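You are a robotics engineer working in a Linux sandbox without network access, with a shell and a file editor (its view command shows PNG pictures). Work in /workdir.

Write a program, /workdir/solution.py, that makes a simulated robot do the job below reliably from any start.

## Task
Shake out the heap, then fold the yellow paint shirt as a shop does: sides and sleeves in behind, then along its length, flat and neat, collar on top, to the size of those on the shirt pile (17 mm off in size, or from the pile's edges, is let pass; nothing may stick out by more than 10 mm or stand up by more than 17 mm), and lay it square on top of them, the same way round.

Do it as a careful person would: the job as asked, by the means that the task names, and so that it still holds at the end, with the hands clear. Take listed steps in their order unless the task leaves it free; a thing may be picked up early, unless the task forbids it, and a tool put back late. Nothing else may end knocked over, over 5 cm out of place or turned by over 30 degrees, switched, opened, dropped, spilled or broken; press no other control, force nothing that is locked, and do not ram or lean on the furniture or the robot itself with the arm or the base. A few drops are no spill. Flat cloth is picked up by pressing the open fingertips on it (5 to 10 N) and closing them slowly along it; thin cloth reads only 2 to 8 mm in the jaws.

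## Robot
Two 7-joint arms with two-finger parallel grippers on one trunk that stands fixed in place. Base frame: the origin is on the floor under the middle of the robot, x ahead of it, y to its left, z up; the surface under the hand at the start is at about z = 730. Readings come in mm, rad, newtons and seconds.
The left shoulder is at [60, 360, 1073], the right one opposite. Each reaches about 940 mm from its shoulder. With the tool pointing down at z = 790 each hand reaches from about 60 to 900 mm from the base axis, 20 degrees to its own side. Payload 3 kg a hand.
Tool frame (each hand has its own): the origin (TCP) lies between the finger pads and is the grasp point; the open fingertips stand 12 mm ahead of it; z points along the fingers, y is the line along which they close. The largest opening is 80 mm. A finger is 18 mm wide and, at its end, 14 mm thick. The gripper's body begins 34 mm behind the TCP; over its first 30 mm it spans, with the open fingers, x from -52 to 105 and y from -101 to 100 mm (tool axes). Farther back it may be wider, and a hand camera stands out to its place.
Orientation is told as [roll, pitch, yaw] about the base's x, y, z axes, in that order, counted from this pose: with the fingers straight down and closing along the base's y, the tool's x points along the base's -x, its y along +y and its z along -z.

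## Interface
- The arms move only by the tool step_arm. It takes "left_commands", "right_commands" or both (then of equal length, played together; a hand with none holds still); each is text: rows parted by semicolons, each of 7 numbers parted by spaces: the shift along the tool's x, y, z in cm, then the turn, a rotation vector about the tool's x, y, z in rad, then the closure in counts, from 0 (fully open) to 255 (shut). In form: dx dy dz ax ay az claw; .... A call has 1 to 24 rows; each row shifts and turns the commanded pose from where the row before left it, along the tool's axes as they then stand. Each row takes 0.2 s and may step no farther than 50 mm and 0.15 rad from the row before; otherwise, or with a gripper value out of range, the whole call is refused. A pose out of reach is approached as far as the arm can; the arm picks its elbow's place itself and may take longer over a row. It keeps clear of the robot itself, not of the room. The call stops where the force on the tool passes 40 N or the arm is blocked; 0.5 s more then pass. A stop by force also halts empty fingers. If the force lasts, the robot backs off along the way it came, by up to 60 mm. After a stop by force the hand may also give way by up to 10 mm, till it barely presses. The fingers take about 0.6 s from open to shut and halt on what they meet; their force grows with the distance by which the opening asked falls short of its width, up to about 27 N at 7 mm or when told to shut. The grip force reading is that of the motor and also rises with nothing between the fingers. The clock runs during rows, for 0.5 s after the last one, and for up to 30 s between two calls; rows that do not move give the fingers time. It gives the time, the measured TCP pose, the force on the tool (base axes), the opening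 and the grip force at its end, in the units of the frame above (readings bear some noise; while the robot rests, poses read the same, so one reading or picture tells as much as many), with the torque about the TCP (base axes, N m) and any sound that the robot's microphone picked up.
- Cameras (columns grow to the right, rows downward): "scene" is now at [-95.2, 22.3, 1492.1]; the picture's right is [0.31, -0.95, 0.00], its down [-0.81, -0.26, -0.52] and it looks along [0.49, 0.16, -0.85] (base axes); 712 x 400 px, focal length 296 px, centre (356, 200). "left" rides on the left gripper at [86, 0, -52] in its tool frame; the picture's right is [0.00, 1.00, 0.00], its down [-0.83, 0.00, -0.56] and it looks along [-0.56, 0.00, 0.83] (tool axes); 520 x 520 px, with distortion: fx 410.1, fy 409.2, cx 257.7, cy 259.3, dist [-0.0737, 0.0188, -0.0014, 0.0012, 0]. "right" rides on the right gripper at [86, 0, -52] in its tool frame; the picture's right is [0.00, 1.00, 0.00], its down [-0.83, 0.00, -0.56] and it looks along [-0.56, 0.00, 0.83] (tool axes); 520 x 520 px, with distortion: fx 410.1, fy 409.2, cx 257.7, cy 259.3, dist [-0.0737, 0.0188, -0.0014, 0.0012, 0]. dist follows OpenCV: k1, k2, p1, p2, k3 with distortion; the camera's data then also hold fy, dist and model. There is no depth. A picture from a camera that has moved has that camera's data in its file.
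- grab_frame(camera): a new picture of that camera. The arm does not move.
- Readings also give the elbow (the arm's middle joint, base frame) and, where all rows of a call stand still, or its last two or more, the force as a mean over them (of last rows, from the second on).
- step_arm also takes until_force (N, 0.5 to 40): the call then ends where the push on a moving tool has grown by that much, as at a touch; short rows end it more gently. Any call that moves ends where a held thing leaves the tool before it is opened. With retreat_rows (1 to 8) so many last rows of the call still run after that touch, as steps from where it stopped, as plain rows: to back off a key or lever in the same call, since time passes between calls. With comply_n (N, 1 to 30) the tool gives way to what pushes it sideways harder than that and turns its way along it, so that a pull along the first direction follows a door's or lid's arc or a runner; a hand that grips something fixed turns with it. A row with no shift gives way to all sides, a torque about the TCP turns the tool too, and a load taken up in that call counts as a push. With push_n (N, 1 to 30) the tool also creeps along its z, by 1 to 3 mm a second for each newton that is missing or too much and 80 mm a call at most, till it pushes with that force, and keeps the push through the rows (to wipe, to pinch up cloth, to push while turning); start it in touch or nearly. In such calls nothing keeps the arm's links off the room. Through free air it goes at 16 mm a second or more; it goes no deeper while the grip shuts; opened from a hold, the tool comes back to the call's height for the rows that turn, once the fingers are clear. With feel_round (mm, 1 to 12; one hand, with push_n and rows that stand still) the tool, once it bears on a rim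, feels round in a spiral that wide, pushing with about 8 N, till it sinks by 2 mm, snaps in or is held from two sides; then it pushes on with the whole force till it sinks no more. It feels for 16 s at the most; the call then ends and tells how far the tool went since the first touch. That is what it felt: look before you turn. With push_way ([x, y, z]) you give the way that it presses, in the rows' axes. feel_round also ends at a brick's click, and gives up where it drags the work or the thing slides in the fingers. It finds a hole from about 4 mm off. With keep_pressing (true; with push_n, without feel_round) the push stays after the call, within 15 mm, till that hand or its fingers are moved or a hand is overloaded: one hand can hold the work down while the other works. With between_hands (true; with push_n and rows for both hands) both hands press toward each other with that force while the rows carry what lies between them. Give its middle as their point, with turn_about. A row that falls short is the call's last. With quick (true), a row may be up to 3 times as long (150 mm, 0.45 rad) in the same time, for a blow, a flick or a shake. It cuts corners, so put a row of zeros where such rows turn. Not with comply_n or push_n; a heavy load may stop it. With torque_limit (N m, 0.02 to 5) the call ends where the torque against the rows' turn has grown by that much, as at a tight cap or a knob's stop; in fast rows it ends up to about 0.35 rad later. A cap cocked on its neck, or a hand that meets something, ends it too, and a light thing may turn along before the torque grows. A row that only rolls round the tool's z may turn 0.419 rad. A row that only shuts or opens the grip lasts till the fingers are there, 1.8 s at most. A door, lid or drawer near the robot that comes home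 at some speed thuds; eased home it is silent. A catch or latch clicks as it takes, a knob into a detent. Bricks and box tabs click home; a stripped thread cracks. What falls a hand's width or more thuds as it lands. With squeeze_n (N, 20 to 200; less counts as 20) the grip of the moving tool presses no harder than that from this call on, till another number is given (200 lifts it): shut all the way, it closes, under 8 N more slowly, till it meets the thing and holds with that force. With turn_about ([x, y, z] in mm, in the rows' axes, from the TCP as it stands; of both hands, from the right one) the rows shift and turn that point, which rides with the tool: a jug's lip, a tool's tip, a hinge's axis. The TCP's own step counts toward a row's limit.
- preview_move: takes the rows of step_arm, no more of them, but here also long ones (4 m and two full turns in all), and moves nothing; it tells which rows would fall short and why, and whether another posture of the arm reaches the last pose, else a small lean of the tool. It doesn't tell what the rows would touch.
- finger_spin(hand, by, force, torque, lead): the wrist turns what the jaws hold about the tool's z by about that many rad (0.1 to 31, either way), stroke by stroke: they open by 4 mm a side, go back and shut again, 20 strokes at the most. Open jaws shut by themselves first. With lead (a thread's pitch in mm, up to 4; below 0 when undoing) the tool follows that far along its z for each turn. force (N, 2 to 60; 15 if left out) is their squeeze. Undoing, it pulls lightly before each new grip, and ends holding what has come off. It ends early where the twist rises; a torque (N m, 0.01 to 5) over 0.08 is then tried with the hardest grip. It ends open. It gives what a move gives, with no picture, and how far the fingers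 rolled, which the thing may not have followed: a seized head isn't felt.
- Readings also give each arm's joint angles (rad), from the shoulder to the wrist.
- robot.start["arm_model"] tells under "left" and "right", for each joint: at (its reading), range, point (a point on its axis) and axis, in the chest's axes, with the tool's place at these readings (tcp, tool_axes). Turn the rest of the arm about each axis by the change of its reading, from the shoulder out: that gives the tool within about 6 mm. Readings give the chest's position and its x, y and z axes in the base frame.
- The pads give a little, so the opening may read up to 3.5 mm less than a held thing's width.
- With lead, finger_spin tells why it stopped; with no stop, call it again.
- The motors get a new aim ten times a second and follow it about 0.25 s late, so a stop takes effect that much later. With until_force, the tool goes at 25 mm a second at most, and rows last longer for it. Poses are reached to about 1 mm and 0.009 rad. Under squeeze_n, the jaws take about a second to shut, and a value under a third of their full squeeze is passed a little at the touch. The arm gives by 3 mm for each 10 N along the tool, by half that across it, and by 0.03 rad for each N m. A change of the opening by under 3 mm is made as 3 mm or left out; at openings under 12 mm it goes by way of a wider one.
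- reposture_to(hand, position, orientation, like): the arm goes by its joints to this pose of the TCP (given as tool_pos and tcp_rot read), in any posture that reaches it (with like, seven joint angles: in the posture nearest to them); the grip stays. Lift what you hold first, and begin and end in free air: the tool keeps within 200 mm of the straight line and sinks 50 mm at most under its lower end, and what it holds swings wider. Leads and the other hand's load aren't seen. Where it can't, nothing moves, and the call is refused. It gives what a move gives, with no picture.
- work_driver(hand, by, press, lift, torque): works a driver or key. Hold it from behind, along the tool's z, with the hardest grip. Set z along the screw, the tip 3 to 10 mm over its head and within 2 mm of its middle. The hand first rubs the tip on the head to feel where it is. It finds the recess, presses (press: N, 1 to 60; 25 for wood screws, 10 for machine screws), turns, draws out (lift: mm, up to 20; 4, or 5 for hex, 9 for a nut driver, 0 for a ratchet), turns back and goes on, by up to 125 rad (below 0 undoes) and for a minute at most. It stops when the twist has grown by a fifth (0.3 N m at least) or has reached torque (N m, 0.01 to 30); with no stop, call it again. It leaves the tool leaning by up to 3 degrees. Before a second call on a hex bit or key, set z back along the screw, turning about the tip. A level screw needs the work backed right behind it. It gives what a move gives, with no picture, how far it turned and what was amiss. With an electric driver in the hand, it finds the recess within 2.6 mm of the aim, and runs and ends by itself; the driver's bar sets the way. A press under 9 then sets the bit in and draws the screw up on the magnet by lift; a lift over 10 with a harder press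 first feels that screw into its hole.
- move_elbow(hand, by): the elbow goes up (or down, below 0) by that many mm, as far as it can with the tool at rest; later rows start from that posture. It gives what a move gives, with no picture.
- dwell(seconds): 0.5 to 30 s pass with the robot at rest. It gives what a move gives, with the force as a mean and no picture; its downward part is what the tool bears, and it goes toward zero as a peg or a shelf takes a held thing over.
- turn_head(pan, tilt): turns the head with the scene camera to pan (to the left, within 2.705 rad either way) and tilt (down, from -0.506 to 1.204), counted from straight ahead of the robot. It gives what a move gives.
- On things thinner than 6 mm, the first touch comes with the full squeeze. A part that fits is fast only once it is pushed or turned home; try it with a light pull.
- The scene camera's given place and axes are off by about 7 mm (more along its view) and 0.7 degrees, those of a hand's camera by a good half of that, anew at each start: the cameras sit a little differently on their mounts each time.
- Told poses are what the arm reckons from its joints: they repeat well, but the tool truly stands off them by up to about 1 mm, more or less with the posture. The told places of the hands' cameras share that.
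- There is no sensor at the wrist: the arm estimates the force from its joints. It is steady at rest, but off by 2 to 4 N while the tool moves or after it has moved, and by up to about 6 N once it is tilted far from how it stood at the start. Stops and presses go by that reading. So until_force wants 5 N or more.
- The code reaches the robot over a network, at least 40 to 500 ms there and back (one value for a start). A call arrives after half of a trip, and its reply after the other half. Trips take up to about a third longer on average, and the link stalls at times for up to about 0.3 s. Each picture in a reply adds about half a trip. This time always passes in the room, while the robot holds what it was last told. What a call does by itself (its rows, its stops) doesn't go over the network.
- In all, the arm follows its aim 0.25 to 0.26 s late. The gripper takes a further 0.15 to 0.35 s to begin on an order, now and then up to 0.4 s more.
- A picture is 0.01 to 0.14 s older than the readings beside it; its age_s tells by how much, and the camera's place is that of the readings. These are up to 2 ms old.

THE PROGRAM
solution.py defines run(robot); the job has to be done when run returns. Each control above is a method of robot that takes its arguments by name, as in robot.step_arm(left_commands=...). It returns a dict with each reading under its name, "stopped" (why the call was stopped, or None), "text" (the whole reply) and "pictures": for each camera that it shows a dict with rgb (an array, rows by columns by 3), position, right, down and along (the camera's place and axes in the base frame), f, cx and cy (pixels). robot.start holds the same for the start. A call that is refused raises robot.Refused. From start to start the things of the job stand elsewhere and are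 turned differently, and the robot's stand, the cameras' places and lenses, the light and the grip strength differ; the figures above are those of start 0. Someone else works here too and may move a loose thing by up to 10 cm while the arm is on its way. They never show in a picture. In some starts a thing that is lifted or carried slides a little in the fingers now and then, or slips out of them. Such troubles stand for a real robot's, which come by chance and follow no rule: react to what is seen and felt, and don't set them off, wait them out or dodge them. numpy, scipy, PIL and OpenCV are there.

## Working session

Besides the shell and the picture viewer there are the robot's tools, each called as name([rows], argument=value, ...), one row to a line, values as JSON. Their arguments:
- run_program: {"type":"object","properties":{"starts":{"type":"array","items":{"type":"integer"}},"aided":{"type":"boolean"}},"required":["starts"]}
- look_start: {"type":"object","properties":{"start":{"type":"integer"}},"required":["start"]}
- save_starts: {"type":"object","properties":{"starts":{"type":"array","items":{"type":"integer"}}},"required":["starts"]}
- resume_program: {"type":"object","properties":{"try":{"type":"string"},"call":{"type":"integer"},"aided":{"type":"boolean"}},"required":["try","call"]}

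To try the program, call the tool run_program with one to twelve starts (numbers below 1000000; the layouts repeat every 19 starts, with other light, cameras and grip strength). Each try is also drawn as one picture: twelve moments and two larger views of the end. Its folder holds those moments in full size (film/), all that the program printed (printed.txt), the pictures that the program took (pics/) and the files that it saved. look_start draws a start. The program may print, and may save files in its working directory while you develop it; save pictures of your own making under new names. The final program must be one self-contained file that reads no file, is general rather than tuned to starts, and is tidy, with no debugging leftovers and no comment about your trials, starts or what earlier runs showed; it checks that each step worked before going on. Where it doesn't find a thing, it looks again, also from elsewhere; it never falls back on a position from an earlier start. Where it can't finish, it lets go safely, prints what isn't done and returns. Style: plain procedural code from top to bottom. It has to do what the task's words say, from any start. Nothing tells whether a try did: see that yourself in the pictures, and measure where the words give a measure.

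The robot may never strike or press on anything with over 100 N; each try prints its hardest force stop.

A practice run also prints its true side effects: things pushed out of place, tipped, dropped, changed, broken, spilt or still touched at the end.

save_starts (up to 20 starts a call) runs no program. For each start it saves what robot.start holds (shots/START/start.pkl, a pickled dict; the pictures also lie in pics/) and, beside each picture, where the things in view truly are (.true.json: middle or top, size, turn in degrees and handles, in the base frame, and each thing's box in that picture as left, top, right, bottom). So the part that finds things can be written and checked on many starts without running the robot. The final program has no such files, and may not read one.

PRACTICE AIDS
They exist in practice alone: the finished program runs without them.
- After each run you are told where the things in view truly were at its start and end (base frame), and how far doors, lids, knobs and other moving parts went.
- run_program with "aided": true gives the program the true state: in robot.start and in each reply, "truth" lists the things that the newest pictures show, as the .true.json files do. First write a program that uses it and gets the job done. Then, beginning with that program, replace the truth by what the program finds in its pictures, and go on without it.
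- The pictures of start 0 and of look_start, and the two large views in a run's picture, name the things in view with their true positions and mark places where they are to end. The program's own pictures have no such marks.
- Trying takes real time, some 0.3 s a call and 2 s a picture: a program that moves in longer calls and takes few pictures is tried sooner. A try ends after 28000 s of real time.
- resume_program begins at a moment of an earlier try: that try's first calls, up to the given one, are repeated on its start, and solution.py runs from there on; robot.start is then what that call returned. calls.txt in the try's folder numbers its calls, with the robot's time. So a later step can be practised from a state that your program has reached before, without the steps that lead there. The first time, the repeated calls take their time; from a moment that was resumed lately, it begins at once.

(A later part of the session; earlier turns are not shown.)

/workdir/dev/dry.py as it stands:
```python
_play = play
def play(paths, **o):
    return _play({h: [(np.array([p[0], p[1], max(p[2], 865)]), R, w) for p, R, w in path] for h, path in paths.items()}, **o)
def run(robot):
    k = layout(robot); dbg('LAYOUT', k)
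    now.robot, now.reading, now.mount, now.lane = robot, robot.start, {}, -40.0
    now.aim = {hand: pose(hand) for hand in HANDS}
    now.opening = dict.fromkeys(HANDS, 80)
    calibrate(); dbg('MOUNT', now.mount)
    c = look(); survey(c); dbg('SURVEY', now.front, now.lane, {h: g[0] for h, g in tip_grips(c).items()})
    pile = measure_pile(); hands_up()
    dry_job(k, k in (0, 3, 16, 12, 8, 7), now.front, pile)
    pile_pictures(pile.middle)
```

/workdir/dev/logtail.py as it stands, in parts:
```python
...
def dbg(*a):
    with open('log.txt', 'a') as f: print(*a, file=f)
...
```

run_program(starts=[0,3,8,12,15,5,17,1,16,7,11,9], aided=true)

```text
start 0: the program crashed; ended at 13 s after 12 calls; force stops 0; side effects: none; picture: runs/006_start0/film.png
truly, at the start (base frame, mm): yellow paint shirt middle [385.0, 59.0, 762.0], its own corners (two of the hem, then the upper outer ends) [[464.0, 63.0, 731.0], [392.0, 54.0, 731.0], [336.0, 157.0, 731.0], [440.0, -18.0, 731.0]], the middle of its top edge [301.0, 81.0, 735.0], 20% lying open; laundry tray middle [623.0, 414.0, 755.0], turned -12.0 degrees; folded purple paint shirt middle [666.0, -536.0, 761.0], turned -82.0 degrees
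truly, at the end (base frame, mm): yellow paint shirt middle [385.0, 59.0, 762.0], its own corners (two of the hem, then the upper outer ends) [[464.0, 63.0, 731.0], [392.0, 54.0, 731.0], [336.0, 157.0, 731.0], [440.0, -18.0, 731.0]], the middle of its top edge [301.0, 81.0, 735.0], 20% lying open
Traceback (most recent call last):
numpy._core._exceptions._UFuncOutputCastingError: Cannot cast ufunc 'multiply' output from dtype('float64') to dtype('bool') with casting rule 'same_kind'

During handling of the above exception, another exception occurred:

Traceback (most recent call last):
  File "solution.py", line 891, in run
    c = look(); survey(c); dbg('SURVEY', now.front, now.lane, {h: g[0] for h, g in tip_grips(c).items()})
  File "solution.py", line 440, in look
    cloth = map_cloth([picture_from(hand) for hand in HANDS], (x, now.lane + y), TABLE + PLY)
  File "solution.py", line 853, in wrapped
    dbg('RES', name, brief(r[:2]) if name == 'straight_edges' else brief(r)); return r
                                                                   ~~~~~^^^
  File "solution.py", line 827, in brief
    if isinstance(o, SimpleNamespace): return {k: (np.round(v, 3 if k in ('axis', 'stitch', 'inward') else 1).tolist()) for k, v in vars(o).items() if np.isscalar(v) or (isinstance(v, np.ndarray) and v.size < 5)}
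                                                   ~~~~~~~~^^^^^^^^^^^^^^^^^^^^^^^^^^^^^^^^^^^^^^^^^^^^^^^^^^
numpy._core._exceptions._UFuncOutputCastingError: Cannot cast ufunc 'multiply' output from dtype('float64') to dtype('bool') with casting rule 'same_kind'

start 3: the program crashed; ended at 11 s after 12 calls; force stops 0; side effects: none; picture: runs/006_start3/film.png
truly, at the start (base frame, mm): yellow paint shirt middle [485.0, 9.0, 762.0], its own corners (two of the hem, then the upper outer ends) [[564.0, 13.0, 731.0], [492.0, 4.0, 731.0], [436.0, 107.0, 731.0], [540.0, -68.0, 731.0]], the middle of its top edge [401.0, 31.0, 735.0], 20% lying open; laundry tray middle [727.0, 397.0, 755.0], turned 5.0 degrees; folded purple paint shirt middle [726.0, -529.0, 761.0], turned -56.0 degrees; folded teal paint shirt middle [728.0, -540.0, 740.0], turned -59.0 degrees
truly, at the end (base frame, mm): yellow paint shirt middle [485.0, 9.0, 762.0], its own corners (two of the hem, then the upper outer ends) [[564.0, 13.0, 731.0], [492.0, 4.0, 731.0], [436.0, 107.0, 731.0], [540.0, -68.0, 731.0]], the middle of its top edge [401.0, 31.0, 735.0], 20% lying open
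Traceback (most recent call last):
numpy._core._exceptions._UFuncOutputCastingError: Cannot cast ufunc 'multiply' output from dtype('float64') to dtype('bool') with casting rule 'same_kind'

During handling of the above exception, another exception occurred:

Traceback (most recent call last):
  File "solution.py", line 891, in run
    c = look(); survey(c); dbg('SURVEY', now.front, now.lane, {h: g[0] for h, g in tip_grips(c).items()})
  File "solution.py", line 440, in look
    cloth = map_cloth([picture_from(hand) for hand in HANDS], (x, now.lane + y), TABLE + PLY)
  File "solution.py", line 853, in wrapped
    dbg('RES', name, brief(r[:2]) if name == 'straight_edges' else brief(r)); return r
                                                                   ~~~~~^^^
  File "solution.py", line 827, in brief
    if isinstance(o, SimpleNamespace): return {k: (np.round(v, 3 if k in ('axis', 'stitch', 'inward') else 1).tolist()) for k, v in vars(o).items() if np.isscalar(v) or (isinstance(v, np.ndarray) and v.size < 5)}
                                                   ~~~~~~~~^^^^^^^^^^^^^^^^^^^^^^^^^^^^^^^^^^^^^^^^^^^^^^^^^^
numpy._core._exceptions._UFuncOutputCastingError: Cannot cast ufunc 'multiply' output from dtype('float64') to dtype('bool') with casting rule 'same_kind'

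start 8: the program crashed; ended at 13 s after 12 calls; force stops 0; side effects: none; picture: runs/006_start8/film.png
truly, at the start (base frame, mm): yellow paint shirt middle [491.0, 77.0, 762.0], its own corners (two of the hem, then the upper outer ends) [[412.0, 73.0, 731.0], [484.0, 82.0, 731.0], [540.0, -21.0, 731.0], [436.0, 154.0, 731.0]], the middle of its top edge [575.0, 55.0, 735.0], 20% lying open; folded purple paint shirt middle [820.0, -499.0, 761.0], turned -79.0 degrees; folded teal paint shirt middle [822.0, -501.0, 740.0], turned -81.0 degrees
truly, at the end (base frame, mm): yellow paint shirt middle [491.0, 77.0, 762.0], its own corners (two of the hem, then the upper outer ends) [[412.0, 73.0, 731.0], [484.0, 82.0, 731.0], [540.0, -21.0, 731.0], [436.0, 154.0, 731.0]], the middle of its top edge [575.0, 55.0, 735.0], 20% lying open
Traceback (most recent call last):
numpy._core._exceptions._UFuncOutputCastingError: Cannot cast ufunc 'multiply' output from dtype('float64') to dtype('bool') with casting rule 'same_kind'

During handling of the above exception, another exception occurred:

Traceback (most recent call last):
  File "solution.py", line 891, in run
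    c = look(); survey(c); dbg('SURVEY', now.front, now.lane, {h: g[0] for h, g in tip_grips(c).items()})
  File "solution.py", line 440, in look
    cloth = map_cloth([picture_from(hand) for hand in HANDS], (x, now.lane + y), TABLE + PLY)
  File "solution.py", line 853, in wrapped
    dbg('RES', name, brief(r[:2]) if name == 'straight_edges' else brief(r)); return r
                                                                   ~~~~~^^^
  File "solution.py", line 827, in brief
    if isinstance(o, SimpleNamespace): return {k: (np.round(v, 3 if k in ('axis', 'stitch', 'inward') else 1).tolist()) for k, v in vars(o).items() if np.isscalar(v) or (isinstance(v, np.ndarray) and v.size < 5)}
                                                   ~~~~~~~~^^^^^^^^^^^^^^^^^^^^^^^^^^^^^^^^^^^^^^^^^^^^^^^^^^
numpy._core._exceptions._UFuncOutputCastingError: Cannot cast ufunc 'multiply' output from dtype('float64') to dtype('bool') with casting rule 'same_kind'

start 12: the program crashed; ended at 15 s after 12 calls; force stops 0; side effects: none; picture: runs/006_start12/film.png
truly, at the start (base frame, mm): yellow paint shirt middle [391.0, 27.0, 762.0], its own corners (two of the hem, then the upper outer ends) [[312.0, 23.0, 731.0], [384.0, 32.0, 731.0], [440.0, -71.0, 731.0], [336.0, 104.0, 731.0]], the middle of its top edge [475.0, 5.0, 735.0], 20% lying open; laundry tray middle [643.0, 382.0, 755.0], turned -17.0 degrees
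truly, at the end (base frame, mm): yellow paint shirt middle [391.0, 27.0, 762.0], its own corners (two of the hem, then the upper outer ends) [[312.0, 23.0, 731.0], [384.0, 32.0, 731.0], [440.0, -71.0, 731.0], [336.0, 104.0, 731.0]], the middle of its top edge [475.0, 5.0, 735.0], 20% lying open
Traceback (most recent call last):
numpy._core._exceptions._UFuncOutputCastingError: Cannot cast ufunc 'multiply' output from dtype('float64') to dtype('bool') with casting rule 'same_kind'

During handling of the above exception, another exception occurred:

Traceback (most recent call last):
  File "solution.py", line 891, in run
    c = look(); survey(c); dbg('SURVEY', now.front, now.lane, {h: g[0] for h, g in tip_grips(c).items()})
  File "solution.py", line 440, in look
    cloth = map_cloth([picture_from(hand) for hand in HANDS], (x, now.lane + y), TABLE + PLY)
  File "solution.py", line 853, in wrapped
    dbg('RES', name, brief(r[:2]) if name == 'straight_edges' else brief(r)); return r
                                                                   ~~~~~^^^
  File "solution.py", line 827, in brief
    if isinstance(o, SimpleNamespace): return {k: (np.round(v, 3 if k in ('axis', 'stitch', 'inward') else 1).tolist()) for k, v in vars(o).items() if np.isscalar(v) or (isinstance(v, np.ndarray) and v.size < 5)}
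                                                   ~~~~~~~~^^^^^^^^^^^^^^^^^^^^^^^^^^^^^^^^^^^^^^^^^^^^^^^^^^
numpy._core._exceptions._UFuncOutputCastingError: Cannot cast ufunc 'multiply' output from dtype('float64') to dtype('bool') with casting rule 'same_kind'

start 15: the program crashed; ended at 17 s after 12 calls; force stops 0; side effects: none; picture: runs/006_start15/film.png
truly, at the start (base frame, mm): yellow paint shirt middle [541.0, 27.0, 762.0], its own corners (two of the hem, then the upper outer ends) [[462.0, 22.0, 731.0], [534.0, 31.0, 731.0], [590.0, -71.0, 731.0], [486.0, 104.0, 731.0]], the middle of its top edge [625.0, 5.0, 735.0], 20% lying open
truly, at the end (base frame, mm): yellow paint shirt middle [541.0, 27.0, 762.0], its own corners (two of the hem, then the upper outer ends) [[462.0, 22.0, 731.0], [534.0, 31.0, 731.0], [590.0, -71.0, 731.0], [486.0, 104.0, 731.0]], the middle of its top edge [625.0, 5.0, 735.0], 20% lying open
Traceback (most recent call last):
numpy._core._exceptions._UFuncOutputCastingError: Cannot cast ufunc 'multiply' output from dtype('float64') to dtype('bool') with casting rule 'same_kind'

During handling of the above exception, another exception occurred:

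Traceback (most recent call last):
  File "solution.py", line 891, in run
    c = look(); survey(c); dbg('SURVEY', now.front, now.lane, {h: g[0] for h, g in tip_grips(c).items()})
  File "solution.py", line 440, in look
    cloth = map_cloth([picture_from(hand) for hand in HANDS], (x, now.lane + y), TABLE + PLY)
  File "solution.py", line 853, in wrapped
    dbg('RES', name, brief(r[:2]) if name == 'straight_edges' else brief(r)); return r
                                                                   ~~~~~^^^
  File "solution.py", line 827, in brief
    if isinstance(o, SimpleNamespace): return {k: (np.round(v, 3 if k in ('axis', 'stitch', 'inward') else 1).tolist()) for k, v in vars(o).items() if np.isscalar(v) or (isinstance(v, np.ndarray) and v.size < 5)}
                                                   ~~~~~~~~^^^^^^^^^^^^^^^^^^^^^^^^^^^^^^^^^^^^^^^^^^^^^^^^^^
numpy._core._exceptions._UFuncOutputCastingError: Cannot cast ufunc 'multiply' output from dtype('float64') to dtype('bool') with casting rule 'same_kind'

start 5: the program crashed; ended at 13 s after 12 calls; force stops 0; side effects: none; picture: runs/006_start5/film.png
truly, at the start (base frame, mm): yellow paint shirt middle [391.0, 127.0, 762.0], its own corners (two of the hem, then the upper outer ends) [[312.0, 123.0, 731.0], [384.0, 132.0, 731.0], [440.0, 29.0, 731.0], [336.0, 204.0, 731.0]], the middle of its top edge [475.0, 105.0, 735.0], 20% lying open; laundry tray middle [637.0, 504.0, 755.0], turned 1.0 degrees
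truly, at the end (base frame, mm): yellow paint shirt middle [391.0, 127.0, 762.0], its own corners (two of the hem, then the upper outer ends) [[312.0, 123.0, 731.0], [384.0, 132.0, 731.0], [440.0, 29.0, 731.0], [336.0, 204.0, 731.0]], the middle of its top edge [475.0, 105.0, 735.0], 20% lying open; folded purple paint shirt middle [547.0, -449.0, 761.0], turned -95.0 degrees
Traceback (most recent call last):
numpy._core._exceptions._UFuncOutputCastingError: Cannot cast ufunc 'multiply' output from dtype('float64') to dtype('bool') with casting rule 'same_kind'

During handling of the above exception, another exception occurred:

Traceback (most recent call last):
  File "solution.py", line 891, in run
    c = look(); survey(c); dbg('SURVEY', now.front, now.lane, {h: g[0] for h, g in tip_grips(c).items()})
  File "solution.py", line 440, in look
    cloth = map_cloth([picture_from(hand) for hand in HANDS], (x, now.lane + y), TABLE + PLY)
  File "solution.py", line 853, in wrapped
    dbg('RES', name, brief(r[:2]) if name == 'straight_edges' else brief(r)); return r
                                                                   ~~~~~^^^
  File "solution.py", line 827, in brief
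    if isinstance(o, SimpleNamespace): return {k: (np.round(v, 3 if k in ('axis', 'stitch', 'inward') else 1).tolist()) for k, v in vars(o).items() if np.isscalar(v) or (isinstance(v, np.ndarray) and v.size < 5)}
                                                   ~~~~~~~~^^^^^^^^^^^^^^^^^^^^^^^^^^^^^^^^^^^^^^^^^^^^^^^^^^
numpy._core._exceptions._UFuncOutputCastingError: Cannot cast ufunc 'multiply' output from dtype('float64') to dtype('bool') with casting rule 'same_kind'

start 17: the program crashed; ended at 12 s after 12 calls; force stops 0; side effects: none; picture: runs/006_start17/film.png
truly, at the start (base frame, mm): yellow paint shirt middle [391.0, 27.0, 762.0], its own corners (two of the hem, then the upper outer ends) [[312.0, 23.0, 731.0], [384.0, 32.0, 731.0], [440.0, -71.0, 731.0], [336.0, 104.0, 731.0]], the middle of its top edge [475.0, 5.0, 735.0], 20% lying open; laundry tray middle [664.0, 403.0, 755.0], turned -6.0 degrees
truly, at the end (base frame, mm): yellow paint shirt middle [391.0, 27.0, 762.0], its own corners (two of the hem, then the upper outer ends) [[312.0, 23.0, 731.0], [384.0, 32.0, 731.0], [440.0, -71.0, 731.0], [336.0, 104.0, 731.0]], the middle of its top edge [475.0, 5.0, 735.0], 20% lying open
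Traceback (most recent call last):
numpy._core._exceptions._UFuncOutputCastingError: Cannot cast ufunc 'multiply' output from dtype('float64') to dtype('bool') with casting rule 'same_kind'

During handling of the above exception, another exception occurred:

Traceback (most recent call last):
  File "solution.py", line 891, in run
    c = look(); survey(c); dbg('SURVEY', now.front, now.lane, {h: g[0] for h, g in tip_grips(c).items()})
  File "solution.py", line 440, in look
    cloth = map_cloth([picture_from(hand) for hand in HANDS], (x, now.lane + y), TABLE + PLY)
  File "solution.py", line 853, in wrapped
    dbg('RES', name, brief(r[:2]) if name == 'straight_edges' else brief(r)); return r
                                                                   ~~~~~^^^
  File "solution.py", line 827, in brief
    if isinstance(o, SimpleNamespace): return {k: (np.round(v, 3 if k in ('axis', 'stitch', 'inward') else 1).tolist()) for k, v in vars(o).items() if np.isscalar(v) or (isinstance(v, np.ndarray) and v.size < 5)}
                                                   ~~~~~~~~^^^^^^^^^^^^^^^^^^^^^^^^^^^^^^^^^^^^^^^^^^^^^^^^^^
numpy._core._exceptions._UFuncOutputCastingError: Cannot cast ufunc 'multiply' output from dtype('float64') to dtype('bool') with casting rule 'same_kind'

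start 1: the program crashed; ended at 13 s after 12 calls; force stops 0; side effects: none; picture: runs/006_start1/film.png
truly, at the start (base frame, mm): yellow paint shirt middle [441.0, 77.0, 762.0], its own corners (two of the hem, then the upper outer ends) [[362.0, 73.0, 731.0], [434.0, 82.0, 731.0], [490.0, -21.0, 731.0], [386.0, 154.0, 731.0]], the middle of its top edge [525.0, 55.0, 735.0], 20% lying open; laundry tray middle [647.0, 418.0, 755.0], turned -15.0 degrees
truly, at the end (base frame, mm): yellow paint shirt middle [441.0, 77.0, 762.0], its own corners (two of the hem, then the upper outer ends) [[362.0, 73.0, 731.0], [434.0, 82.0, 731.0], [490.0, -21.0, 731.0], [386.0, 154.0, 731.0]], the middle of its top edge [525.0, 55.0, 735.0], 20% lying open; folded purple paint shirt middle [656.0, -439.0, 761.0], turned -59.0 degrees
Traceback (most recent call last):
numpy._core._exceptions._UFuncOutputCastingError: Cannot cast ufunc 'multiply' output from dtype('float64') to dtype('bool') with casting rule 'same_kind'

During handling of the above exception, another exception occurred:

Traceback (most recent call last):
  File "solution.py", line 891, in run
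    c = look(); survey(c); dbg('SURVEY', now.front, now.lane, {h: g[0] for h, g in tip_grips(c).items()})
  File "solution.py", line 440, in look
    cloth = map_cloth([picture_from(hand) for hand in HANDS], (x, now.lane + y), TABLE + PLY)
  File "solution.py", line 853, in wrapped
    dbg('RES', name, brief(r[:2]) if name == 'straight_edges' else brief(r)); return r
                                                                   ~~~~~^^^
  File "solution.py", line 827, in brief
    if isinstance(o, SimpleNamespace): return {k: (np.round(v, 3 if k in ('axis', 'stitch', 'inward') else 1).tolist()) for k, v in vars(o).items() if np.isscalar(v) or (isinstance(v, np.ndarray) and v.size < 5)}
                                                   ~~~~~~~~^^^^^^^^^^^^^^^^^^^^^^^^^^^^^^^^^^^^^^^^^^^^^^^^^^
numpy._core._exceptions._UFuncOutputCastingError: Cannot cast ufunc 'multiply' output from dtype('float64') to dtype('bool') with casting rule 'same_kind'

start 16: the program crashed; ended at 17 s after 12 calls; force stops 0; side effects: none; picture: runs/006_start16/film.png
truly, at the start (base frame, mm): yellow paint shirt middle [485.0, 9.0, 762.0], its own corners (two of the hem, then the upper outer ends) [[564.0, 13.0, 731.0], [492.0, 4.0, 731.0], [436.0, 107.0, 731.0], [540.0, -68.0, 731.0]], the middle of its top edge [401.0, 31.0, 735.0], 20% lying open; laundry tray middle [687.0, 400.0, 755.0], turned -8.0 degrees
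truly, at the end (base frame, mm): yellow paint shirt middle [485.0, 9.0, 762.0], its own corners (two of the hem, then the upper outer ends) [[564.0, 13.0, 731.0], [492.0, 4.0, 731.0], [436.0, 107.0, 731.0], [540.0, -68.0, 731.0]], the middle of its top edge [401.0, 31.0, 735.0], 20% lying open
Traceback (most recent call last):
numpy._core._exceptions._UFuncOutputCastingError: Cannot cast ufunc 'multiply' output from dtype('float64') to dtype('bool') with casting rule 'same_kind'

During handling of the above exception, another exception occurred:

Traceback (most recent call last):
  File "solution.py", line 891, in run
    c = look(); survey(c); dbg('SURVEY', now.front, now.lane, {h: g[0] for h, g in tip_grips(c).items()})
  File "solution.py", line 440, in look
    cloth = map_cloth([picture_from(hand) for hand in HANDS], (x, now.lane + y), TABLE + PLY)
  File "solution.py", line 853, in wrapped
    dbg('RES', name, brief(r[:2]) if name == 'straight_edges' else brief(r)); return r
                                                                   ~~~~~^^^
  File "solution.py", line 827, in brief
    if isinstance(o, SimpleNamespace): return {k: (np.round(v, 3 if k in ('axis', 'stitch', 'inward') else 1).tolist()) for k, v in vars(o).items() if np.isscalar(v) or (isinstance(v, np.ndarray) and v.size < 5)}
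                                                   ~~~~~~~~^^^^^^^^^^^^^^^^^^^^^^^^^^^^^^^^^^^^^^^^^^^^^^^^^^
numpy._core._exceptions._UFuncOutputCastingError: Cannot cast ufunc 'multiply' output from dtype('float64') to dtype('bool') with casting rule 'same_kind'

start 7: the program crashed; ended at 14 s after 12 calls; force stops 0; side effects: none; picture: runs/006_start7/film.png
truly, at the start (base frame, mm): yellow paint shirt middle [391.0, 27.0, 762.0], its own corners (two of the hem, then the upper outer ends) [[312.0, 23.0, 731.0], [384.0, 32.0, 731.0], [440.0, -71.0, 731.0], [336.0, 104.0, 731.0]], the middle of its top edge [475.0, 5.0, 735.0], 20% lying open; laundry tray middle [565.0, 417.0, 755.0], turned 1.0 degrees; folded purple paint shirt middle [691.0, -539.0, 761.0], turned -105.0 degrees
truly, at the end (base frame, mm): yellow paint shirt middle [391.0, 27.0, 762.0], its own corners (two of the hem, then the upper outer ends) [[312.0, 23.0, 731.0], [384.0, 32.0, 731.0], [440.0, -71.0, 731.0], [336.0, 104.0, 731.0]], the middle of its top edge [475.0, 5.0, 735.0], 20% lying open
Traceback (most recent call last):
numpy._core._exceptions._UFuncOutputCastingError: Cannot cast ufunc 'multiply' output from dtype('float64') to dtype('bool') with casting rule 'same_kind'

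During handling of the above exception, another exception occurred:

Traceback (most recent call last):
  File "solution.py", line 891, in run
    c = look(); survey(c); dbg('SURVEY', now.front, now.lane, {h: g[0] for h, g in tip_grips(c).items()})
  File "solution.py", line 440, in look
    cloth = map_cloth([picture_from(hand) for hand in HANDS], (x, now.lane + y), TABLE + PLY)
  File "solution.py", line 853, in wrapped
    dbg('RES', name, brief(r[:2]) if name == 'straight_edges' else brief(r)); return r
                                                                   ~~~~~^^^
  File "solution.py", line 827, in brief
    if isinstance(o, SimpleNamespace): return {k: (np.round(v, 3 if k in ('axis', 'stitch', 'inward') else 1).tolist()) for k, v in vars(o).items() if np.isscalar(v) or (isinstance(v, np.ndarray) and v.size < 5)}
                                                   ~~~~~~~~^^^^^^^^^^^^^^^^^^^^^^^^^^^^^^^^^^^^^^^^^^^^^^^^^^
numpy._core._exceptions._UFuncOutputCastingError: Cannot cast ufunc 'multiply' output from dtype('float64') to dtype('bool') with casting rule 'same_kind'

start 11: the program crashed; ended at 14 s after 12 calls; force stops 0; side effects: none; picture: runs/006_start11/film.png
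truly, at the start (base frame, mm): yellow paint shirt middle [391.0, 127.0, 762.0], its own corners (two of the hem, then the upper outer ends) [[312.0, 123.0, 731.0], [384.0, 132.0, 731.0], [440.0, 29.0, 731.0], [336.0, 204.0, 731.0]], the middle of its top edge [475.0, 105.0, 735.0], 20% lying open; laundry tray middle [662.0, 495.0, 755.0], turned -5.0 degrees
truly, at the end (base frame, mm): yellow paint shirt middle [391.0, 127.0, 762.0], its own corners (two of the hem, then the upper outer ends) [[312.0, 123.0, 731.0], [384.0, 132.0, 731.0], [440.0, 29.0, 731.0], [336.0, 204.0, 731.0]], the middle of its top edge [475.0, 105.0, 735.0], 20% lying open; folded purple paint shirt middle [634.0, -423.0, 761.0], turned -71.0 degrees
Traceback (most recent call last):
numpy._core._exceptions._UFuncOutputCastingError: Cannot cast ufunc 'multiply' output from dtype('float64') to dtype('bool') with casting rule 'same_kind'

During handling of the above exception, another exception occurred:

Traceback (most recent call last):
  File "solution.py", line 891, in run
    c = look(); survey(c); dbg('SURVEY', now.front, now.lane, {h: g[0] for h, g in tip_grips(c).items()})
  File "solution.py", line 440, in look
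    cloth = map_cloth([picture_from(hand) for hand in HANDS], (x, now.lane + y), TABLE + PLY)
  File "solution.py", line 853, in wrapped
    dbg('RES', name, brief(r[:2]) if name == 'straight_edges' else brief(r)); return r
                                                                   ~~~~~^^^
  File "solution.py", line 827, in brief
    if isinstance(o, SimpleNamespace): return {k: (np.round(v, 3 if k in ('axis', 'stitch', 'inward') else 1).tolist()) for k, v in vars(o).items() if np.isscalar(v) or (isinstance(v, np.ndarray) and v.size < 5)}
                                                   ~~~~~~~~^^^^^^^^^^^^^^^^^^^^^^^^^^^^^^^^^^^^^^^^^^^^^^^^^^
numpy._core._exceptions._UFuncOutputCastingError: Cannot cast ufunc 'multiply' output from dtype('float64') to dtype('bool') with casting rule 'same_kind'

start 9: the program crashed; ended at 13 s after 12 calls; force stops 0; side effects: none; picture: runs/006_start9/film.png
truly, at the start (base frame, mm): yellow paint shirt middle [391.0, 27.0, 762.0], its own corners (two of the hem, then the upper outer ends) [[312.0, 23.0, 731.0], [384.0, 32.0, 731.0], [440.0, -71.0, 731.0], [336.0, 104.0, 731.0]], the middle of its top edge [475.0, 5.0, 735.0], 20% lying open; laundry tray middle [611.0, 386.0, 755.0], turned 3.0 degrees; folded purple paint shirt middle [592.0, -507.0, 761.0], turned -57.0 degrees; folded teal paint shirt middle [595.0, -518.0, 740.0], turned -60.0 degrees
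truly, at the end (base frame, mm): yellow paint shirt middle [391.0, 27.0, 762.0], its own corners (two of the hem, then the upper outer ends) [[312.0, 23.0, 731.0], [384.0, 32.0, 731.0], [440.0, -71.0, 731.0], [336.0, 104.0, 731.0]], the middle of its top edge [475.0, 5.0, 735.0], 20% lying open
Traceback (most recent call last):
numpy._core._exceptions._UFuncOutputCastingError: Cannot cast ufunc 'multiply' output from dtype('float64') to dtype('bool') with casting rule 'same_kind'

During handling of the above exception, another exception occurred:

Traceback (most recent call last):
  File "solution.py", line 891, in run
    c = look(); survey(c); dbg('SURVEY', now.front, now.lane, {h: g[0] for h, g in tip_grips(c).items()})
  File "solution.py", line 440, in look
    cloth = map_cloth([picture_from(hand) for hand in HANDS], (x, now.lane + y), TABLE + PLY)
  File "solution.py", line 853, in wrapped
    dbg('RES', name, brief(r[:2]) if name == 'straight_edges' else brief(r)); return r
                                                                   ~~~~~^^^
  File "solution.py", line 827, in brief
    if isinstance(o, SimpleNamespace): return {k: (np.round(v, 3 if k in ('axis', 'stitch', 'inward') else 1).tolist()) for k, v in vars(o).items() if np.isscalar(v) or (isinstance(v, np.ndarray) and v.size < 5)}
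                                                   ~~~~~~~~^^^^^^^^^^^^^^^^^^^^^^^^^^^^^^^^^^^^^^^^^^^^^^^^^^
numpy._core._exceptions._UFuncOutputCastingError: Cannot cast ufunc 'multiply' output from dtype('float64') to dtype('bool') with casting rule 'same_kind'
```

```bash
cd /workdir; python - <<'E'
s=open('dev/logtail.py').read()
s=s.replace("(np.round(v, 3 if k in ('axis', 'stitch', 'inward') else 1).tolist())","(np.round(np.asarray(v, float), 3 if k in ('axis', 'stitch', 'inward') else 1).tolist())")
open('dev/logtail.py','w').write(s)
open('dev/guard.py','w').write('''
_run = run
def run(robot):
    try: _run(robot)
    except Exception as e:
        dbg('CRASH', traceback.format_exc()); print('CRASH', repr(e)[:150])
''')
E
cat src/[a-e]_*.py dev/logtail.py dev/synth.py dev/dry.py dev/guard.py > solution.py
python - <<'E'
import pickle,glob,os
os.chdir('/tmp')
ns={}
exec(open('/workdir/solution.py').read(),ns)
import numpy as np
for d in sorted(glob.glob('/workdir/runs/006_start*')):
    f=glob.glob(d+'/01_look.pkl')
    if not f: print(d,'none',os.listdir(d)); continue
    pics,truth,mid,z=pickle.load(open(f[0],'rb'))
    ns['now'].reading={}
    c=ns['map_cloth'](pics,mid,z); ns['survey'](c)
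    print(d[-8:],ns['brief'](c),ns['now'].front,ns['now'].lane,{h:g[0] for h,g in ns['tip_grips'](c).items()})
E
grep -h MOUNT runs/006_*/log.txt
```

```text
6_start0 {'corner': [180.0, -460.0], 'whole': 1.0, 'area': 27718.0, 'blots': 1025.0, 'middle': [384.8, 63.4]} 200.0 -60.0 {'left': array([332.5, 139.1]), 'right': array([438.9,  -7. ])}
6_start1 {'corner': [180.0, -460.0], 'whole': 1.0, 'area': 27455.0, 'blots': 1238.0, 'middle': [441.6, 74.2]} 252.0 -22.5 {'left': array([388.4, 144.6]), 'right': array([490.4,  -0. ])}
_start11 {'corner': [180.0, -460.0], 'whole': 1.0, 'area': 27526.0, 'blots': 1193.0, 'middle': [390.7, 124.7]} 200.0 10.0 {'left': array([338.1, 195.4]), 'right': array([441.3,  55.4])}
_start12 {'corner': [180.0, -460.0], 'whole': 1.0, 'area': 27175.0, 'blots': 1353.0, 'middle': [390.8, 23.0]} 201.0 -60.0 {'left': array([341.7,  97.7]), 'right': array([437.8, -51.2])}
_start15 {'corner': [180.0, -460.0], 'whole': 1.0, 'area': 27389.0, 'blots': 1250.0, 'middle': [539.5, 25.4]} 350.0 -60.0 {'left': array([488.5,  95.8]), 'right': array([589.5, -50.1])}
_start16 {'corner': [180.0, -460.0], 'whole': 1.0, 'area': 27281.0, 'blots': 688.0, 'middle': [485.8, 13.1]} 302.0 -60.0 {'left': array([435.6,  88. ]), 'right': array([538. , -58.2])}
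_start17 {'corner': [180.0, -460.0], 'whole': 1.0, 'area': 27331.0, 'blots': 1374.0, 'middle': [391.6, 22.9]} 202.0 -60.0 {'left': array([341.5,  96.7]), 'right': array([439. , -52.1])}
6_start3 {'corner': [180.0, -460.0], 'whole': 1.0, 'area': 27634.0, 'blots': 652.0, 'middle': [483.6, 13.7]} 299.0 -60.0 {'left': array([434.4,  87.5]), 'right': array([536. , -58.2])}
6_start5 {'corner': [180.0, -460.0], 'whole': 1.0, 'area': 27804.0, 'blots': 1194.0, 'middle': [389.5, 123.9]} 200.0 -1.5 {'left': array([336.5, 195.1]), 'right': array([438.6,  48. ])}
6_start7 {'corner': [180.0, -460.0], 'whole': 1.0, 'area': 27522.0, 'blots': 1350.0, 'middle': [389.8, 21.9]} 199.0 -58.0 {'left': array([341.2,  96.8]), 'right': array([437.6, -53.1])}
6_start8 {'corner': [180.0, -460.0], 'whole': 1.0, 'area': 28122.0, 'blots': 1571.0, 'middle': [489.5, 73.6]} 300.0 -30.5 {'left': array([436.7, 144.7]), 'right': array([538.7,  -3. ])}
6_start9 {'corner': [180.0, -460.0], 'whole': 1.0, 'area': 27201.0, 'blots': 1198.0, 'middle': [390.0, 24.0]} 200.0 -60.0 {'left': array([341. ,  99.1]), 'right': array([437.3, -52. ])}
MOUNT {'left': array([-6.5,  2.6,  0.4,  0.9, -4.5, -0.3]), 'right': array([ 0.7,  5.4, -3.2, -1.2,  4.3,  0.8])}
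MOUNT {'left': array([ 0.5, -2.7, -1.6, -1.2,  5. , -1.6]), 'right': array([ 4.8,  0.4,  0.2,  0.4,  2.1, -2.2])}
MOUNT {'left': array([-5.4,  0.6,  0.3, -1.7, -0.1,  4.9]), 'right': array([ 0.1, -2.7,  5.8,  1. , -1.6,  2.1])}
MOUNT {'left': array([-1.2,  2.3, -2.2, -2.5,  1.8, -3.3]), 'right': array([-0.7,  0.6, -0.9,  0.7,  0.6, -5. ])}
MOUNT {'left': array([-3.5,  5.3,  0.8,  1.9,  1.4,  1.9]), 'right': array([-1.7,  0.2, -0.5,  0.5, -2. ,  4.4])}
MOUNT {'left': array([ 0.3, -3.6,  1. ,  0.9,  1.2, -0.1]), 'right': array([ 1.8, -1.4, -1.1,  1.5, -1. , -4.4])}
MOUNT {'left': array([-3.1, -3. ,  3. ,  3.2,  0.5,  1. ]), 'right': array([-0.6,  2. , -4.7, -0.3, -2.8, -6. ])}
MOUNT {'left': array([ 2.9, -1.2, -6.5, -2.1,  0.5, -4.6]), 'right': array([-1.6,  1.1,  5.7,  1.9,  4.9, -1.6])}
MOUNT {'left': array([-1. , -3.6,  0.6,  1.1, -0.7,  0.9]), 'right': array([ 1.6, -2.5, -0.6,  2.4,  3.6, -9. ])}
MOUNT {'left': array([-3.7, -1.4, 10.4,  1.3,  1.7,  0.6]), 'right': array([ -0.7,   0.2, -12.2,  -1.9,   4.5,  -6.2])}
MOUNT {'left': array([ 0.7, -2.3, -0.1, -1.1,  2.6, -0. ]), 'right': array([ 1. , -0.1,  4.7,  2.4,  2.8, -0.2])}
MOUNT {'left': array([ 1.3,  1.7,  4.4, -5.3,  2.3, -0.3]), 'right': array([ 5.3,  2.7,  0.8, -2.1,  1.5,  1.1])}
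```

run_program(starts=[0,3,8,12,15,5,17,1,16,7,11,9], aided=true)

```text
start 0: the program ran to its end; ended at 184 s after 99 calls; force stops 0; side effects: none; picture: runs/007_start0/film.png
truly, at the start (base frame, mm): yellow paint shirt middle [385.0, 59.0, 762.0], its own corners (two of the hem, then the upper outer ends) [[464.0, 63.0, 731.0], [392.0, 54.0, 731.0], [336.0, 157.0, 731.0], [440.0, -18.0, 731.0]], the middle of its top edge [301.0, 81.0, 735.0], 20% lying open; laundry tray middle [623.0, 414.0, 755.0], turned -12.0 degrees; folded purple paint shirt middle [666.0, -536.0, 761.0], turned -82.0 degrees
truly, at the end (base frame, mm): yellow paint shirt middle [385.0, 59.0, 762.0], its own corners (two of the hem, then the upper outer ends) [[464.0, 63.0, 731.0], [392.0, 54.0, 731.0], [336.0, 157.0, 731.0], [440.0, -18.0, 731.0]], the middle of its top edge [301.0, 81.0, 735.0], 20% lying open; folded purple paint shirt middle [666.0, -536.0, 761.0], turned -82.0 degrees; folded teal paint shirt middle [668.0, -540.0, 740.0], turned -85.0 degrees; laundry tray middle [623.0, 414.0, 755.0], turned -12.0 degrees

start 3: the program ran to its end; ended at 43 s after 33 calls; force stops 0; side effects: none; picture: runs/007_start3/film.png
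truly, at the start (base frame, mm): yellow paint shirt middle [485.0, 9.0, 762.0], its own corners (two of the hem, then the upper outer ends) [[564.0, 13.0, 731.0], [492.0, 4.0, 731.0], [436.0, 107.0, 731.0], [540.0, -68.0, 731.0]], the middle of its top edge [401.0, 31.0, 735.0], 20% lying open; laundry tray middle [727.0, 397.0, 755.0], turned 5.0 degrees; folded purple paint shirt middle [726.0, -529.0, 761.0], turned -56.0 degrees; folded teal paint shirt middle [728.0, -540.0, 740.0], turned -59.0 degrees
truly, at the end (base frame, mm): yellow paint shirt middle [485.0, 9.0, 762.0], its own corners (two of the hem, then the upper outer ends) [[564.0, 13.0, 731.0], [492.0, 4.0, 731.0], [436.0, 107.0, 731.0], [540.0, -68.0, 731.0]], the middle of its top edge [401.0, 31.0, 735.0], 20% lying open
CRASH Setback('the shirt pile could not be measured')

start 8: the program ran to its end; ended at 189 s after 97 calls; force stops 0; side effects: none; picture: runs/007_start8/film.png
truly, at the start (base frame, mm): yellow paint shirt middle [491.0, 77.0, 762.0], its own corners (two of the hem, then the upper outer ends) [[412.0, 73.0, 731.0], [484.0, 82.0, 731.0], [540.0, -21.0, 731.0], [436.0, 154.0, 731.0]], the middle of its top edge [575.0, 55.0, 735.0], 20% lying open; folded purple paint shirt middle [820.0, -499.0, 761.0], turned -79.0 degrees; folded teal paint shirt middle [822.0, -501.0, 740.0], turned -81.0 degrees
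truly, at the end (base frame, mm): yellow paint shirt middle [491.0, 77.0, 762.0], its own corners (two of the hem, then the upper outer ends) [[412.0, 73.0, 731.0], [484.0, 82.0, 731.0], [540.0, -21.0, 731.0], [436.0, 154.0, 731.0]], the middle of its top edge [575.0, 55.0, 735.0], 20% lying open; folded purple paint shirt middle [820.0, -499.0, 761.0], turned -79.0 degrees; folded teal paint shirt middle [822.0, -501.0, 740.0], turned -81.0 degrees

start 12: the program ran to its end; ended at 207 s after 98 calls; force stops 0; side effects: none; picture: runs/007_start12/film.png
truly, at the start (base frame, mm): yellow paint shirt middle [391.0, 27.0, 762.0], its own corners (two of the hem, then the upper outer ends) [[312.0, 23.0, 731.0], [384.0, 32.0, 731.0], [440.0, -71.0, 731.0], [336.0, 104.0, 731.0]], the middle of its top edge [475.0, 5.0, 735.0], 20% lying open; laundry tray middle [643.0, 382.0, 755.0], turned -17.0 degrees
truly, at the end (base frame, mm): yellow paint shirt middle [391.0, 27.0, 762.0], its own corners (two of the hem, then the upper outer ends) [[312.0, 23.0, 731.0], [384.0, 32.0, 731.0], [440.0, -71.0, 731.0], [336.0, 104.0, 731.0]], the middle of its top edge [475.0, 5.0, 735.0], 20% lying open; folded purple paint shirt middle [465.0, -575.0, 761.0], turned -108.0 degrees; folded teal paint shirt middle [460.0, -582.0, 740.0], turned -110.0 degrees; laundry tray middle [643.0, 382.0, 755.0], turned -17.0 degrees

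start 15: the program ran to its end; ended at 109 s after 54 calls; force stops 0; side effects: none; picture: runs/007_start15/film.png
truly, at the start (base frame, mm): yellow paint shirt middle [541.0, 27.0, 762.0], its own corners (two of the hem, then the upper outer ends) [[462.0, 22.0, 731.0], [534.0, 31.0, 731.0], [590.0, -71.0, 731.0], [486.0, 104.0, 731.0]], the middle of its top edge [625.0, 5.0, 735.0], 20% lying open
truly, at the end (base frame, mm): yellow paint shirt middle [541.0, 27.0, 762.0], its own corners (two of the hem, then the upper outer ends) [[462.0, 22.0, 731.0], [534.0, 31.0, 731.0], [590.0, -71.0, 731.0], [486.0, 104.0, 731.0]], the middle of its top edge [625.0, 5.0, 735.0], 20% lying open; folded purple paint shirt middle [812.0, -539.0, 761.0], turned -113.0 degrees; folded teal paint shirt middle [806.0, -541.0, 740.0], turned -116.0 degrees
CRASH Setback('a move was out of reach')

start 5: the program ran to its end; ended at 106 s after 55 calls; force stops 0; side effects: none; picture: runs/007_start5/film.png
truly, at the start (base frame, mm): yellow paint shirt middle [391.0, 127.0, 762.0], its own corners (two of the hem, then the upper outer ends) [[312.0, 123.0, 731.0], [384.0, 132.0, 731.0], [440.0, 29.0, 731.0], [336.0, 204.0, 731.0]], the middle of its top edge [475.0, 105.0, 735.0], 20% lying open; laundry tray middle [637.0, 504.0, 755.0], turned 1.0 degrees
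truly, at the end (base frame, mm): yellow paint shirt middle [391.0, 127.0, 762.0], its own corners (two of the hem, then the upper outer ends) [[312.0, 123.0, 731.0], [384.0, 132.0, 731.0], [440.0, 29.0, 731.0], [336.0, 204.0, 731.0]], the middle of its top edge [475.0, 105.0, 735.0], 20% lying open; folded purple paint shirt middle [547.0, -449.0, 761.0], turned -95.0 degrees; folded teal paint shirt middle [545.0, -462.0, 740.0], turned -98.0 degrees
CRASH Setback('a move was out of reach')

start 17: the program ran to its end; ended at 196 s after 105 calls; force stops 0; side effects: none; picture: runs/007_start17/film.png
truly, at the start (base frame, mm): yellow paint shirt middle [391.0, 27.0, 762.0], its own corners (two of the hem, then the upper outer ends) [[312.0, 23.0, 731.0], [384.0, 32.0, 731.0], [440.0, -71.0, 731.0], [336.0, 104.0, 731.0]], the middle of its top edge [475.0, 5.0, 735.0], 20% lying open; laundry tray middle [664.0, 403.0, 755.0], turned -6.0 degrees
truly, at the end (base frame, mm): yellow paint shirt middle [391.0, 27.0, 762.0], its own corners (two of the hem, then the upper outer ends) [[312.0, 23.0, 731.0], [384.0, 32.0, 731.0], [440.0, -71.0, 731.0], [336.0, 104.0, 731.0]], the middle of its top edge [475.0, 5.0, 735.0], 20% lying open; folded purple paint shirt middle [507.0, -568.0, 761.0], turned -65.0 degrees; folded teal paint shirt middle [509.0, -578.0, 740.0], turned -68.0 degrees; laundry tray middle [664.0, 403.0, 755.0], turned -6.0 degrees

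start 1: the program ran to its end; ended at 101 s after 54 calls; force stops 0; side effects: none; picture: runs/007_start1/film.png
truly, at the start (base frame, mm): yellow paint shirt middle [441.0, 77.0, 762.0], its own corners (two of the hem, then the upper outer ends) [[362.0, 73.0, 731.0], [434.0, 82.0, 731.0], [490.0, -21.0, 731.0], [386.0, 154.0, 731.0]], the middle of its top edge [525.0, 55.0, 735.0], 20% lying open; laundry tray middle [647.0, 418.0, 755.0], turned -15.0 degrees
truly, at the end (base frame, mm): yellow paint shirt middle [441.0, 77.0, 762.0], its own corners (two of the hem, then the upper outer ends) [[362.0, 73.0, 731.0], [434.0, 82.0, 731.0], [490.0, -21.0, 731.0], [386.0, 154.0, 731.0]], the middle of its top edge [525.0, 55.0, 735.0], 20% lying open; folded purple paint shirt middle [656.0, -439.0, 761.0], turned -59.0 degrees; folded teal paint shirt middle [658.0, -450.0, 740.0], turned -61.0 degrees
CRASH Setback('a move was out of reach')

start 16: the program ran to its end; ended at 223 s after 99 calls; force stops 0; side effects: none; picture: runs/007_start16/film.png
truly, at the start (base frame, mm): yellow paint shirt middle [485.0, 9.0, 762.0], its own corners (two of the hem, then the upper outer ends) [[564.0, 13.0, 731.0], [492.0, 4.0, 731.0], [436.0, 107.0, 731.0], [540.0, -68.0, 731.0]], the middle of its top edge [401.0, 31.0, 735.0], 20% lying open; laundry tray middle [687.0, 400.0, 755.0], turned -8.0 degrees
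truly, at the end (base frame, mm): yellow paint shirt middle [485.0, 9.0, 762.0], its own corners (two of the hem, then the upper outer ends) [[564.0, 13.0, 731.0], [492.0, 4.0, 731.0], [436.0, 107.0, 731.0], [540.0, -68.0, 731.0]], the middle of its top edge [401.0, 31.0, 735.0], 20% lying open; folded purple paint shirt middle [740.0, -593.0, 761.0], turned -82.0 degrees; folded teal paint shirt middle [742.0, -596.0, 740.0], turned -84.0 degrees; laundry tray middle [687.0, 400.0, 755.0], turned -8.0 degrees

start 7: the program ran to its end; ended at 178 s after 94 calls; force stops 0; side effects: none; picture: runs/007_start7/film.png
truly, at the start (base frame, mm): yellow paint shirt middle [391.0, 27.0, 762.0], its own corners (two of the hem, then the upper outer ends) [[312.0, 23.0, 731.0], [384.0, 32.0, 731.0], [440.0, -71.0, 731.0], [336.0, 104.0, 731.0]], the middle of its top edge [475.0, 5.0, 735.0], 20% lying open; laundry tray middle [565.0, 417.0, 755.0], turned 1.0 degrees; folded purple paint shirt middle [691.0, -539.0, 761.0], turned -105.0 degrees
truly, at the end (base frame, mm): yellow paint shirt middle [391.0, 27.0, 762.0], its own corners (two of the hem, then the upper outer ends) [[312.0, 23.0, 731.0], [384.0, 32.0, 731.0], [440.0, -71.0, 731.0], [336.0, 104.0, 731.0]], the middle of its top edge [475.0, 5.0, 735.0], 20% lying open; folded purple paint shirt middle [691.0, -539.0, 761.0], turned -105.0 degrees; folded teal paint shirt middle [687.0, -548.0, 740.0], turned -108.0 degrees; laundry tray middle [565.0, 417.0, 755.0], turned 1.0 degrees
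CRASH Setback('a move was out of reach')

start 11: the program ran to its end; ended at 90 s after 54 calls; force stops 0; side effects: none; picture: runs/007_start11/film.png
truly, at the start (base frame, mm): yellow paint shirt middle [391.0, 127.0, 762.0], its own corners (two of the hem, then the upper outer ends) [[312.0, 123.0, 731.0], [384.0, 132.0, 731.0], [440.0, 29.0, 731.0], [336.0, 204.0, 731.0]], the middle of its top edge [475.0, 105.0, 735.0], 20% lying open; laundry tray middle [662.0, 495.0, 755.0], turned -5.0 degrees
truly, at the end (base frame, mm): yellow paint shirt middle [391.0, 127.0, 762.0], its own corners (two of the hem, then the upper outer ends) [[312.0, 123.0, 731.0], [384.0, 132.0, 731.0], [440.0, 29.0, 731.0], [336.0, 204.0, 731.0]], the middle of its top edge [475.0, 105.0, 735.0], 20% lying open; folded purple paint shirt middle [634.0, -423.0, 761.0], turned -71.0 degrees; folded teal paint shirt middle [636.0, -428.0, 740.0], turned -74.0 degrees
CRASH Setback('a move was out of reach')

start 9: the program ran to its end; ended at 45 s after 33 calls; force stops 0; side effects: none; picture: runs/007_start9/film.png
truly, at the start (base frame, mm): yellow paint shirt middle [391.0, 27.0, 762.0], its own corners (two of the hem, then the upper outer ends) [[312.0, 23.0, 731.0], [384.0, 32.0, 731.0], [440.0, -71.0, 731.0], [336.0, 104.0, 731.0]], the middle of its top edge [475.0, 5.0, 735.0], 20% lying open; laundry tray middle [611.0, 386.0, 755.0], turned 3.0 degrees; folded purple paint shirt middle [592.0, -507.0, 761.0], turned -57.0 degrees; folded teal paint shirt middle [595.0, -518.0, 740.0], turned -60.0 degrees
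truly, at the end (base frame, mm): yellow paint shirt middle [391.0, 27.0, 762.0], its own corners (two of the hem, then the upper outer ends) [[312.0, 23.0, 731.0], [384.0, 32.0, 731.0], [440.0, -71.0, 731.0], [336.0, 104.0, 731.0]], the middle of its top edge [475.0, 5.0, 735.0], 20% lying open
CRASH Setback('the shirt pile could not be measured')
```

```bash
cd /workdir; for d in runs/007_start*; do echo "== $d"; grep -hE "SETBACK|     !|RES read_pile|RES spot_pile" $d/log.txt | cut -c1-260 | sort | uniq -c | sort -rn | head -8; done
```

```text
== runs/007_start0
      1 RES spot_pile [ 634.1 -525.8]
      1 RES read_pile {'middle': [664.0, -535.6], 'axis': [0.991, 0.133], 'length': 220.2, 'width': 177.4, 'height': 35.0}
== runs/007_start1
      1 SETBACK s1 a move was out of reach
      1 RES spot_pile [ 653.7 -421.9]
      1 RES read_pile {'middle': [655.7, -439.6], 'axis': [0.852, 0.523], 'length': 220.1, 'width': 178.9, 'height': 34.0}
      1     except Setback as e: dbg('SETBACK',n,e); set_opening(HANDS,30); move(shifted(HANDS,[0,0,60])); hands_up()
      1      ! left hand out of reach, approached as far as the arm can: row 2 (row 2: the arm would meet the other arm; short by 18.0 mm and 0.0 rad)
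      1      ! left hand out of reach, approached as far as the arm can: row 1 (row 1: the arm would meet the other arm; short by 16.0 mm and 0.0 rad)
== runs/007_start11
      1 SETBACK s1 a move was out of reach
      1 RES spot_pile [ 634.  -417.6]
      1 RES read_pile {'middle': [631.6, -424.0], 'axis': [0.949, 0.316], 'length': 218.8, 'width': 179.9, 'height': 35.0}
      1     except Setback as e: dbg('SETBACK',n,e); set_opening(HANDS,30); move(shifted(HANDS,[0,0,60])); hands_up()
      1      ! left hand out of reach, approached as far as the arm can: row 1 (row 1: the arm would meet the other arm; short by 7.0 mm and 0.0 rad)
      1      ! left hand out of reach, approached as far as the arm can: row 1 (row 1: the arm would meet the other arm; short by 15.0 mm and 0.0 rad)
== runs/007_start12
      1 RES spot_pile [ 447.1 -570.7]
      1 RES read_pile {'middle': [464.4, -574.4], 'axis': [0.956, -0.295], 'length': 219.0, 'width': 180.4, 'height': 35.0}
== runs/007_start15
      1 SETBACK s1 a move was out of reach
      1 RES spot_pile [ 784.4 -512.1]
      1 RES read_pile {'middle': [810.5, -537.3], 'axis': [0.919, -0.394], 'length': 220.9, 'width': 181.6, 'height': 35.0}
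      1     except Setback as e: dbg('SETBACK',n,e); set_opening(HANDS,30); move(shifted(HANDS,[0,0,60])); hands_up()
      1      ! left hand out of reach, approached as far as the arm can: row 1 (row 1: the arm would meet the other arm; short by 7.0 mm and 0.0 rad)
      1      ! left hand out of reach, approached as far as the arm can: row 1 (row 1: the arm would meet the other arm; short by 6.0 mm and 0.0 rad)
== runs/007_start16
      1 RES spot_pile [ 744.  -609.8]
      1 RES read_pile {'middle': [739.4, -596.2], 'axis': [0.993, 0.114], 'length': 220.0, 'width': 167.7, 'height': 36.0}
== runs/007_start17
      1 RES spot_pile [ 514.4 -569.2]
      1 RES spot_pile [ 514.3 -569.2]
      1 RES read_pile {'middle': [508.5, -569.8], 'axis': [0.911, 0.412], 'length': 221.0, 'width': 177.0, 'height': 35.0}
      1 RES read_pile None
== runs/007_start3
      3 RES read_pile None
      2 RES spot_pile [ 739.  -544.3]
      1 RES spot_pile [ 738.9 -544.4]
== runs/007_start5
      1 SETBACK s1 a move was out of reach
      1 RES spot_pile [ 540.6 -450.5]
      1 RES read_pile {'middle': [545.9, -448.7], 'axis': [0.997, -0.081], 'length': 218.9, 'width': 180.5, 'height': 35.0}
      1     except Setback as e: dbg('SETBACK',n,e); set_opening(HANDS,30); move(shifted(HANDS,[0,0,60])); hands_up()
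      1      ! left hand out of reach, approached as far as the arm can: row 2 (row 2: the arm would meet the other arm; short by 21.0 mm and 0.0 rad)
      1      ! left hand out of reach, approached as far as the arm can: row 1 (row 1: the arm would meet the other arm; short by 26.0 mm and 0.0 rad)
== runs/007_start7
      1 SETBACK stack a move was out of reach
      1 RES spot_pile [ 656.1 -535.4]
      1 RES read_pile {'middle': [690.8, -539.0], 'axis': [-0.97, 0.245], 'length': 220.8, 'width': 181.5, 'height': 34.0}
      1     except Setback as e: dbg('SETBACK',n,e); set_opening(HANDS,30); move(shifted(HANDS,[0,0,60])); hands_up()
      1      ! right hand out of reach, approached as far as the arm can: row 2 (row 2: the arm is stretched; short by 20.0 mm and 0.0 rad)
      1      ! right hand out of reach, approached as far as the arm can: row 1 (row 1: the arm is stretched; short by 10.0 mm and 0.0 rad)
== runs/007_start8
      1 RES spot_pile [ 800.3 -489.4]
      1 RES read_pile {'middle': [818.7, -500.0], 'axis': [0.979, 0.202], 'length': 220.4, 'width': 180.5, 'height': 35.0}
      1      ! stopped in row 8 (left hand): the force on the tool changed by as much as was asked; the commanded pose now lies on the row's line, as far along as the tool got
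== runs/007_start9
      3 RES read_pile None
      2 RES spot_pile [ 583.9 -510.3]
      1 RES spot_pile [ 583.5 -510.2]
```

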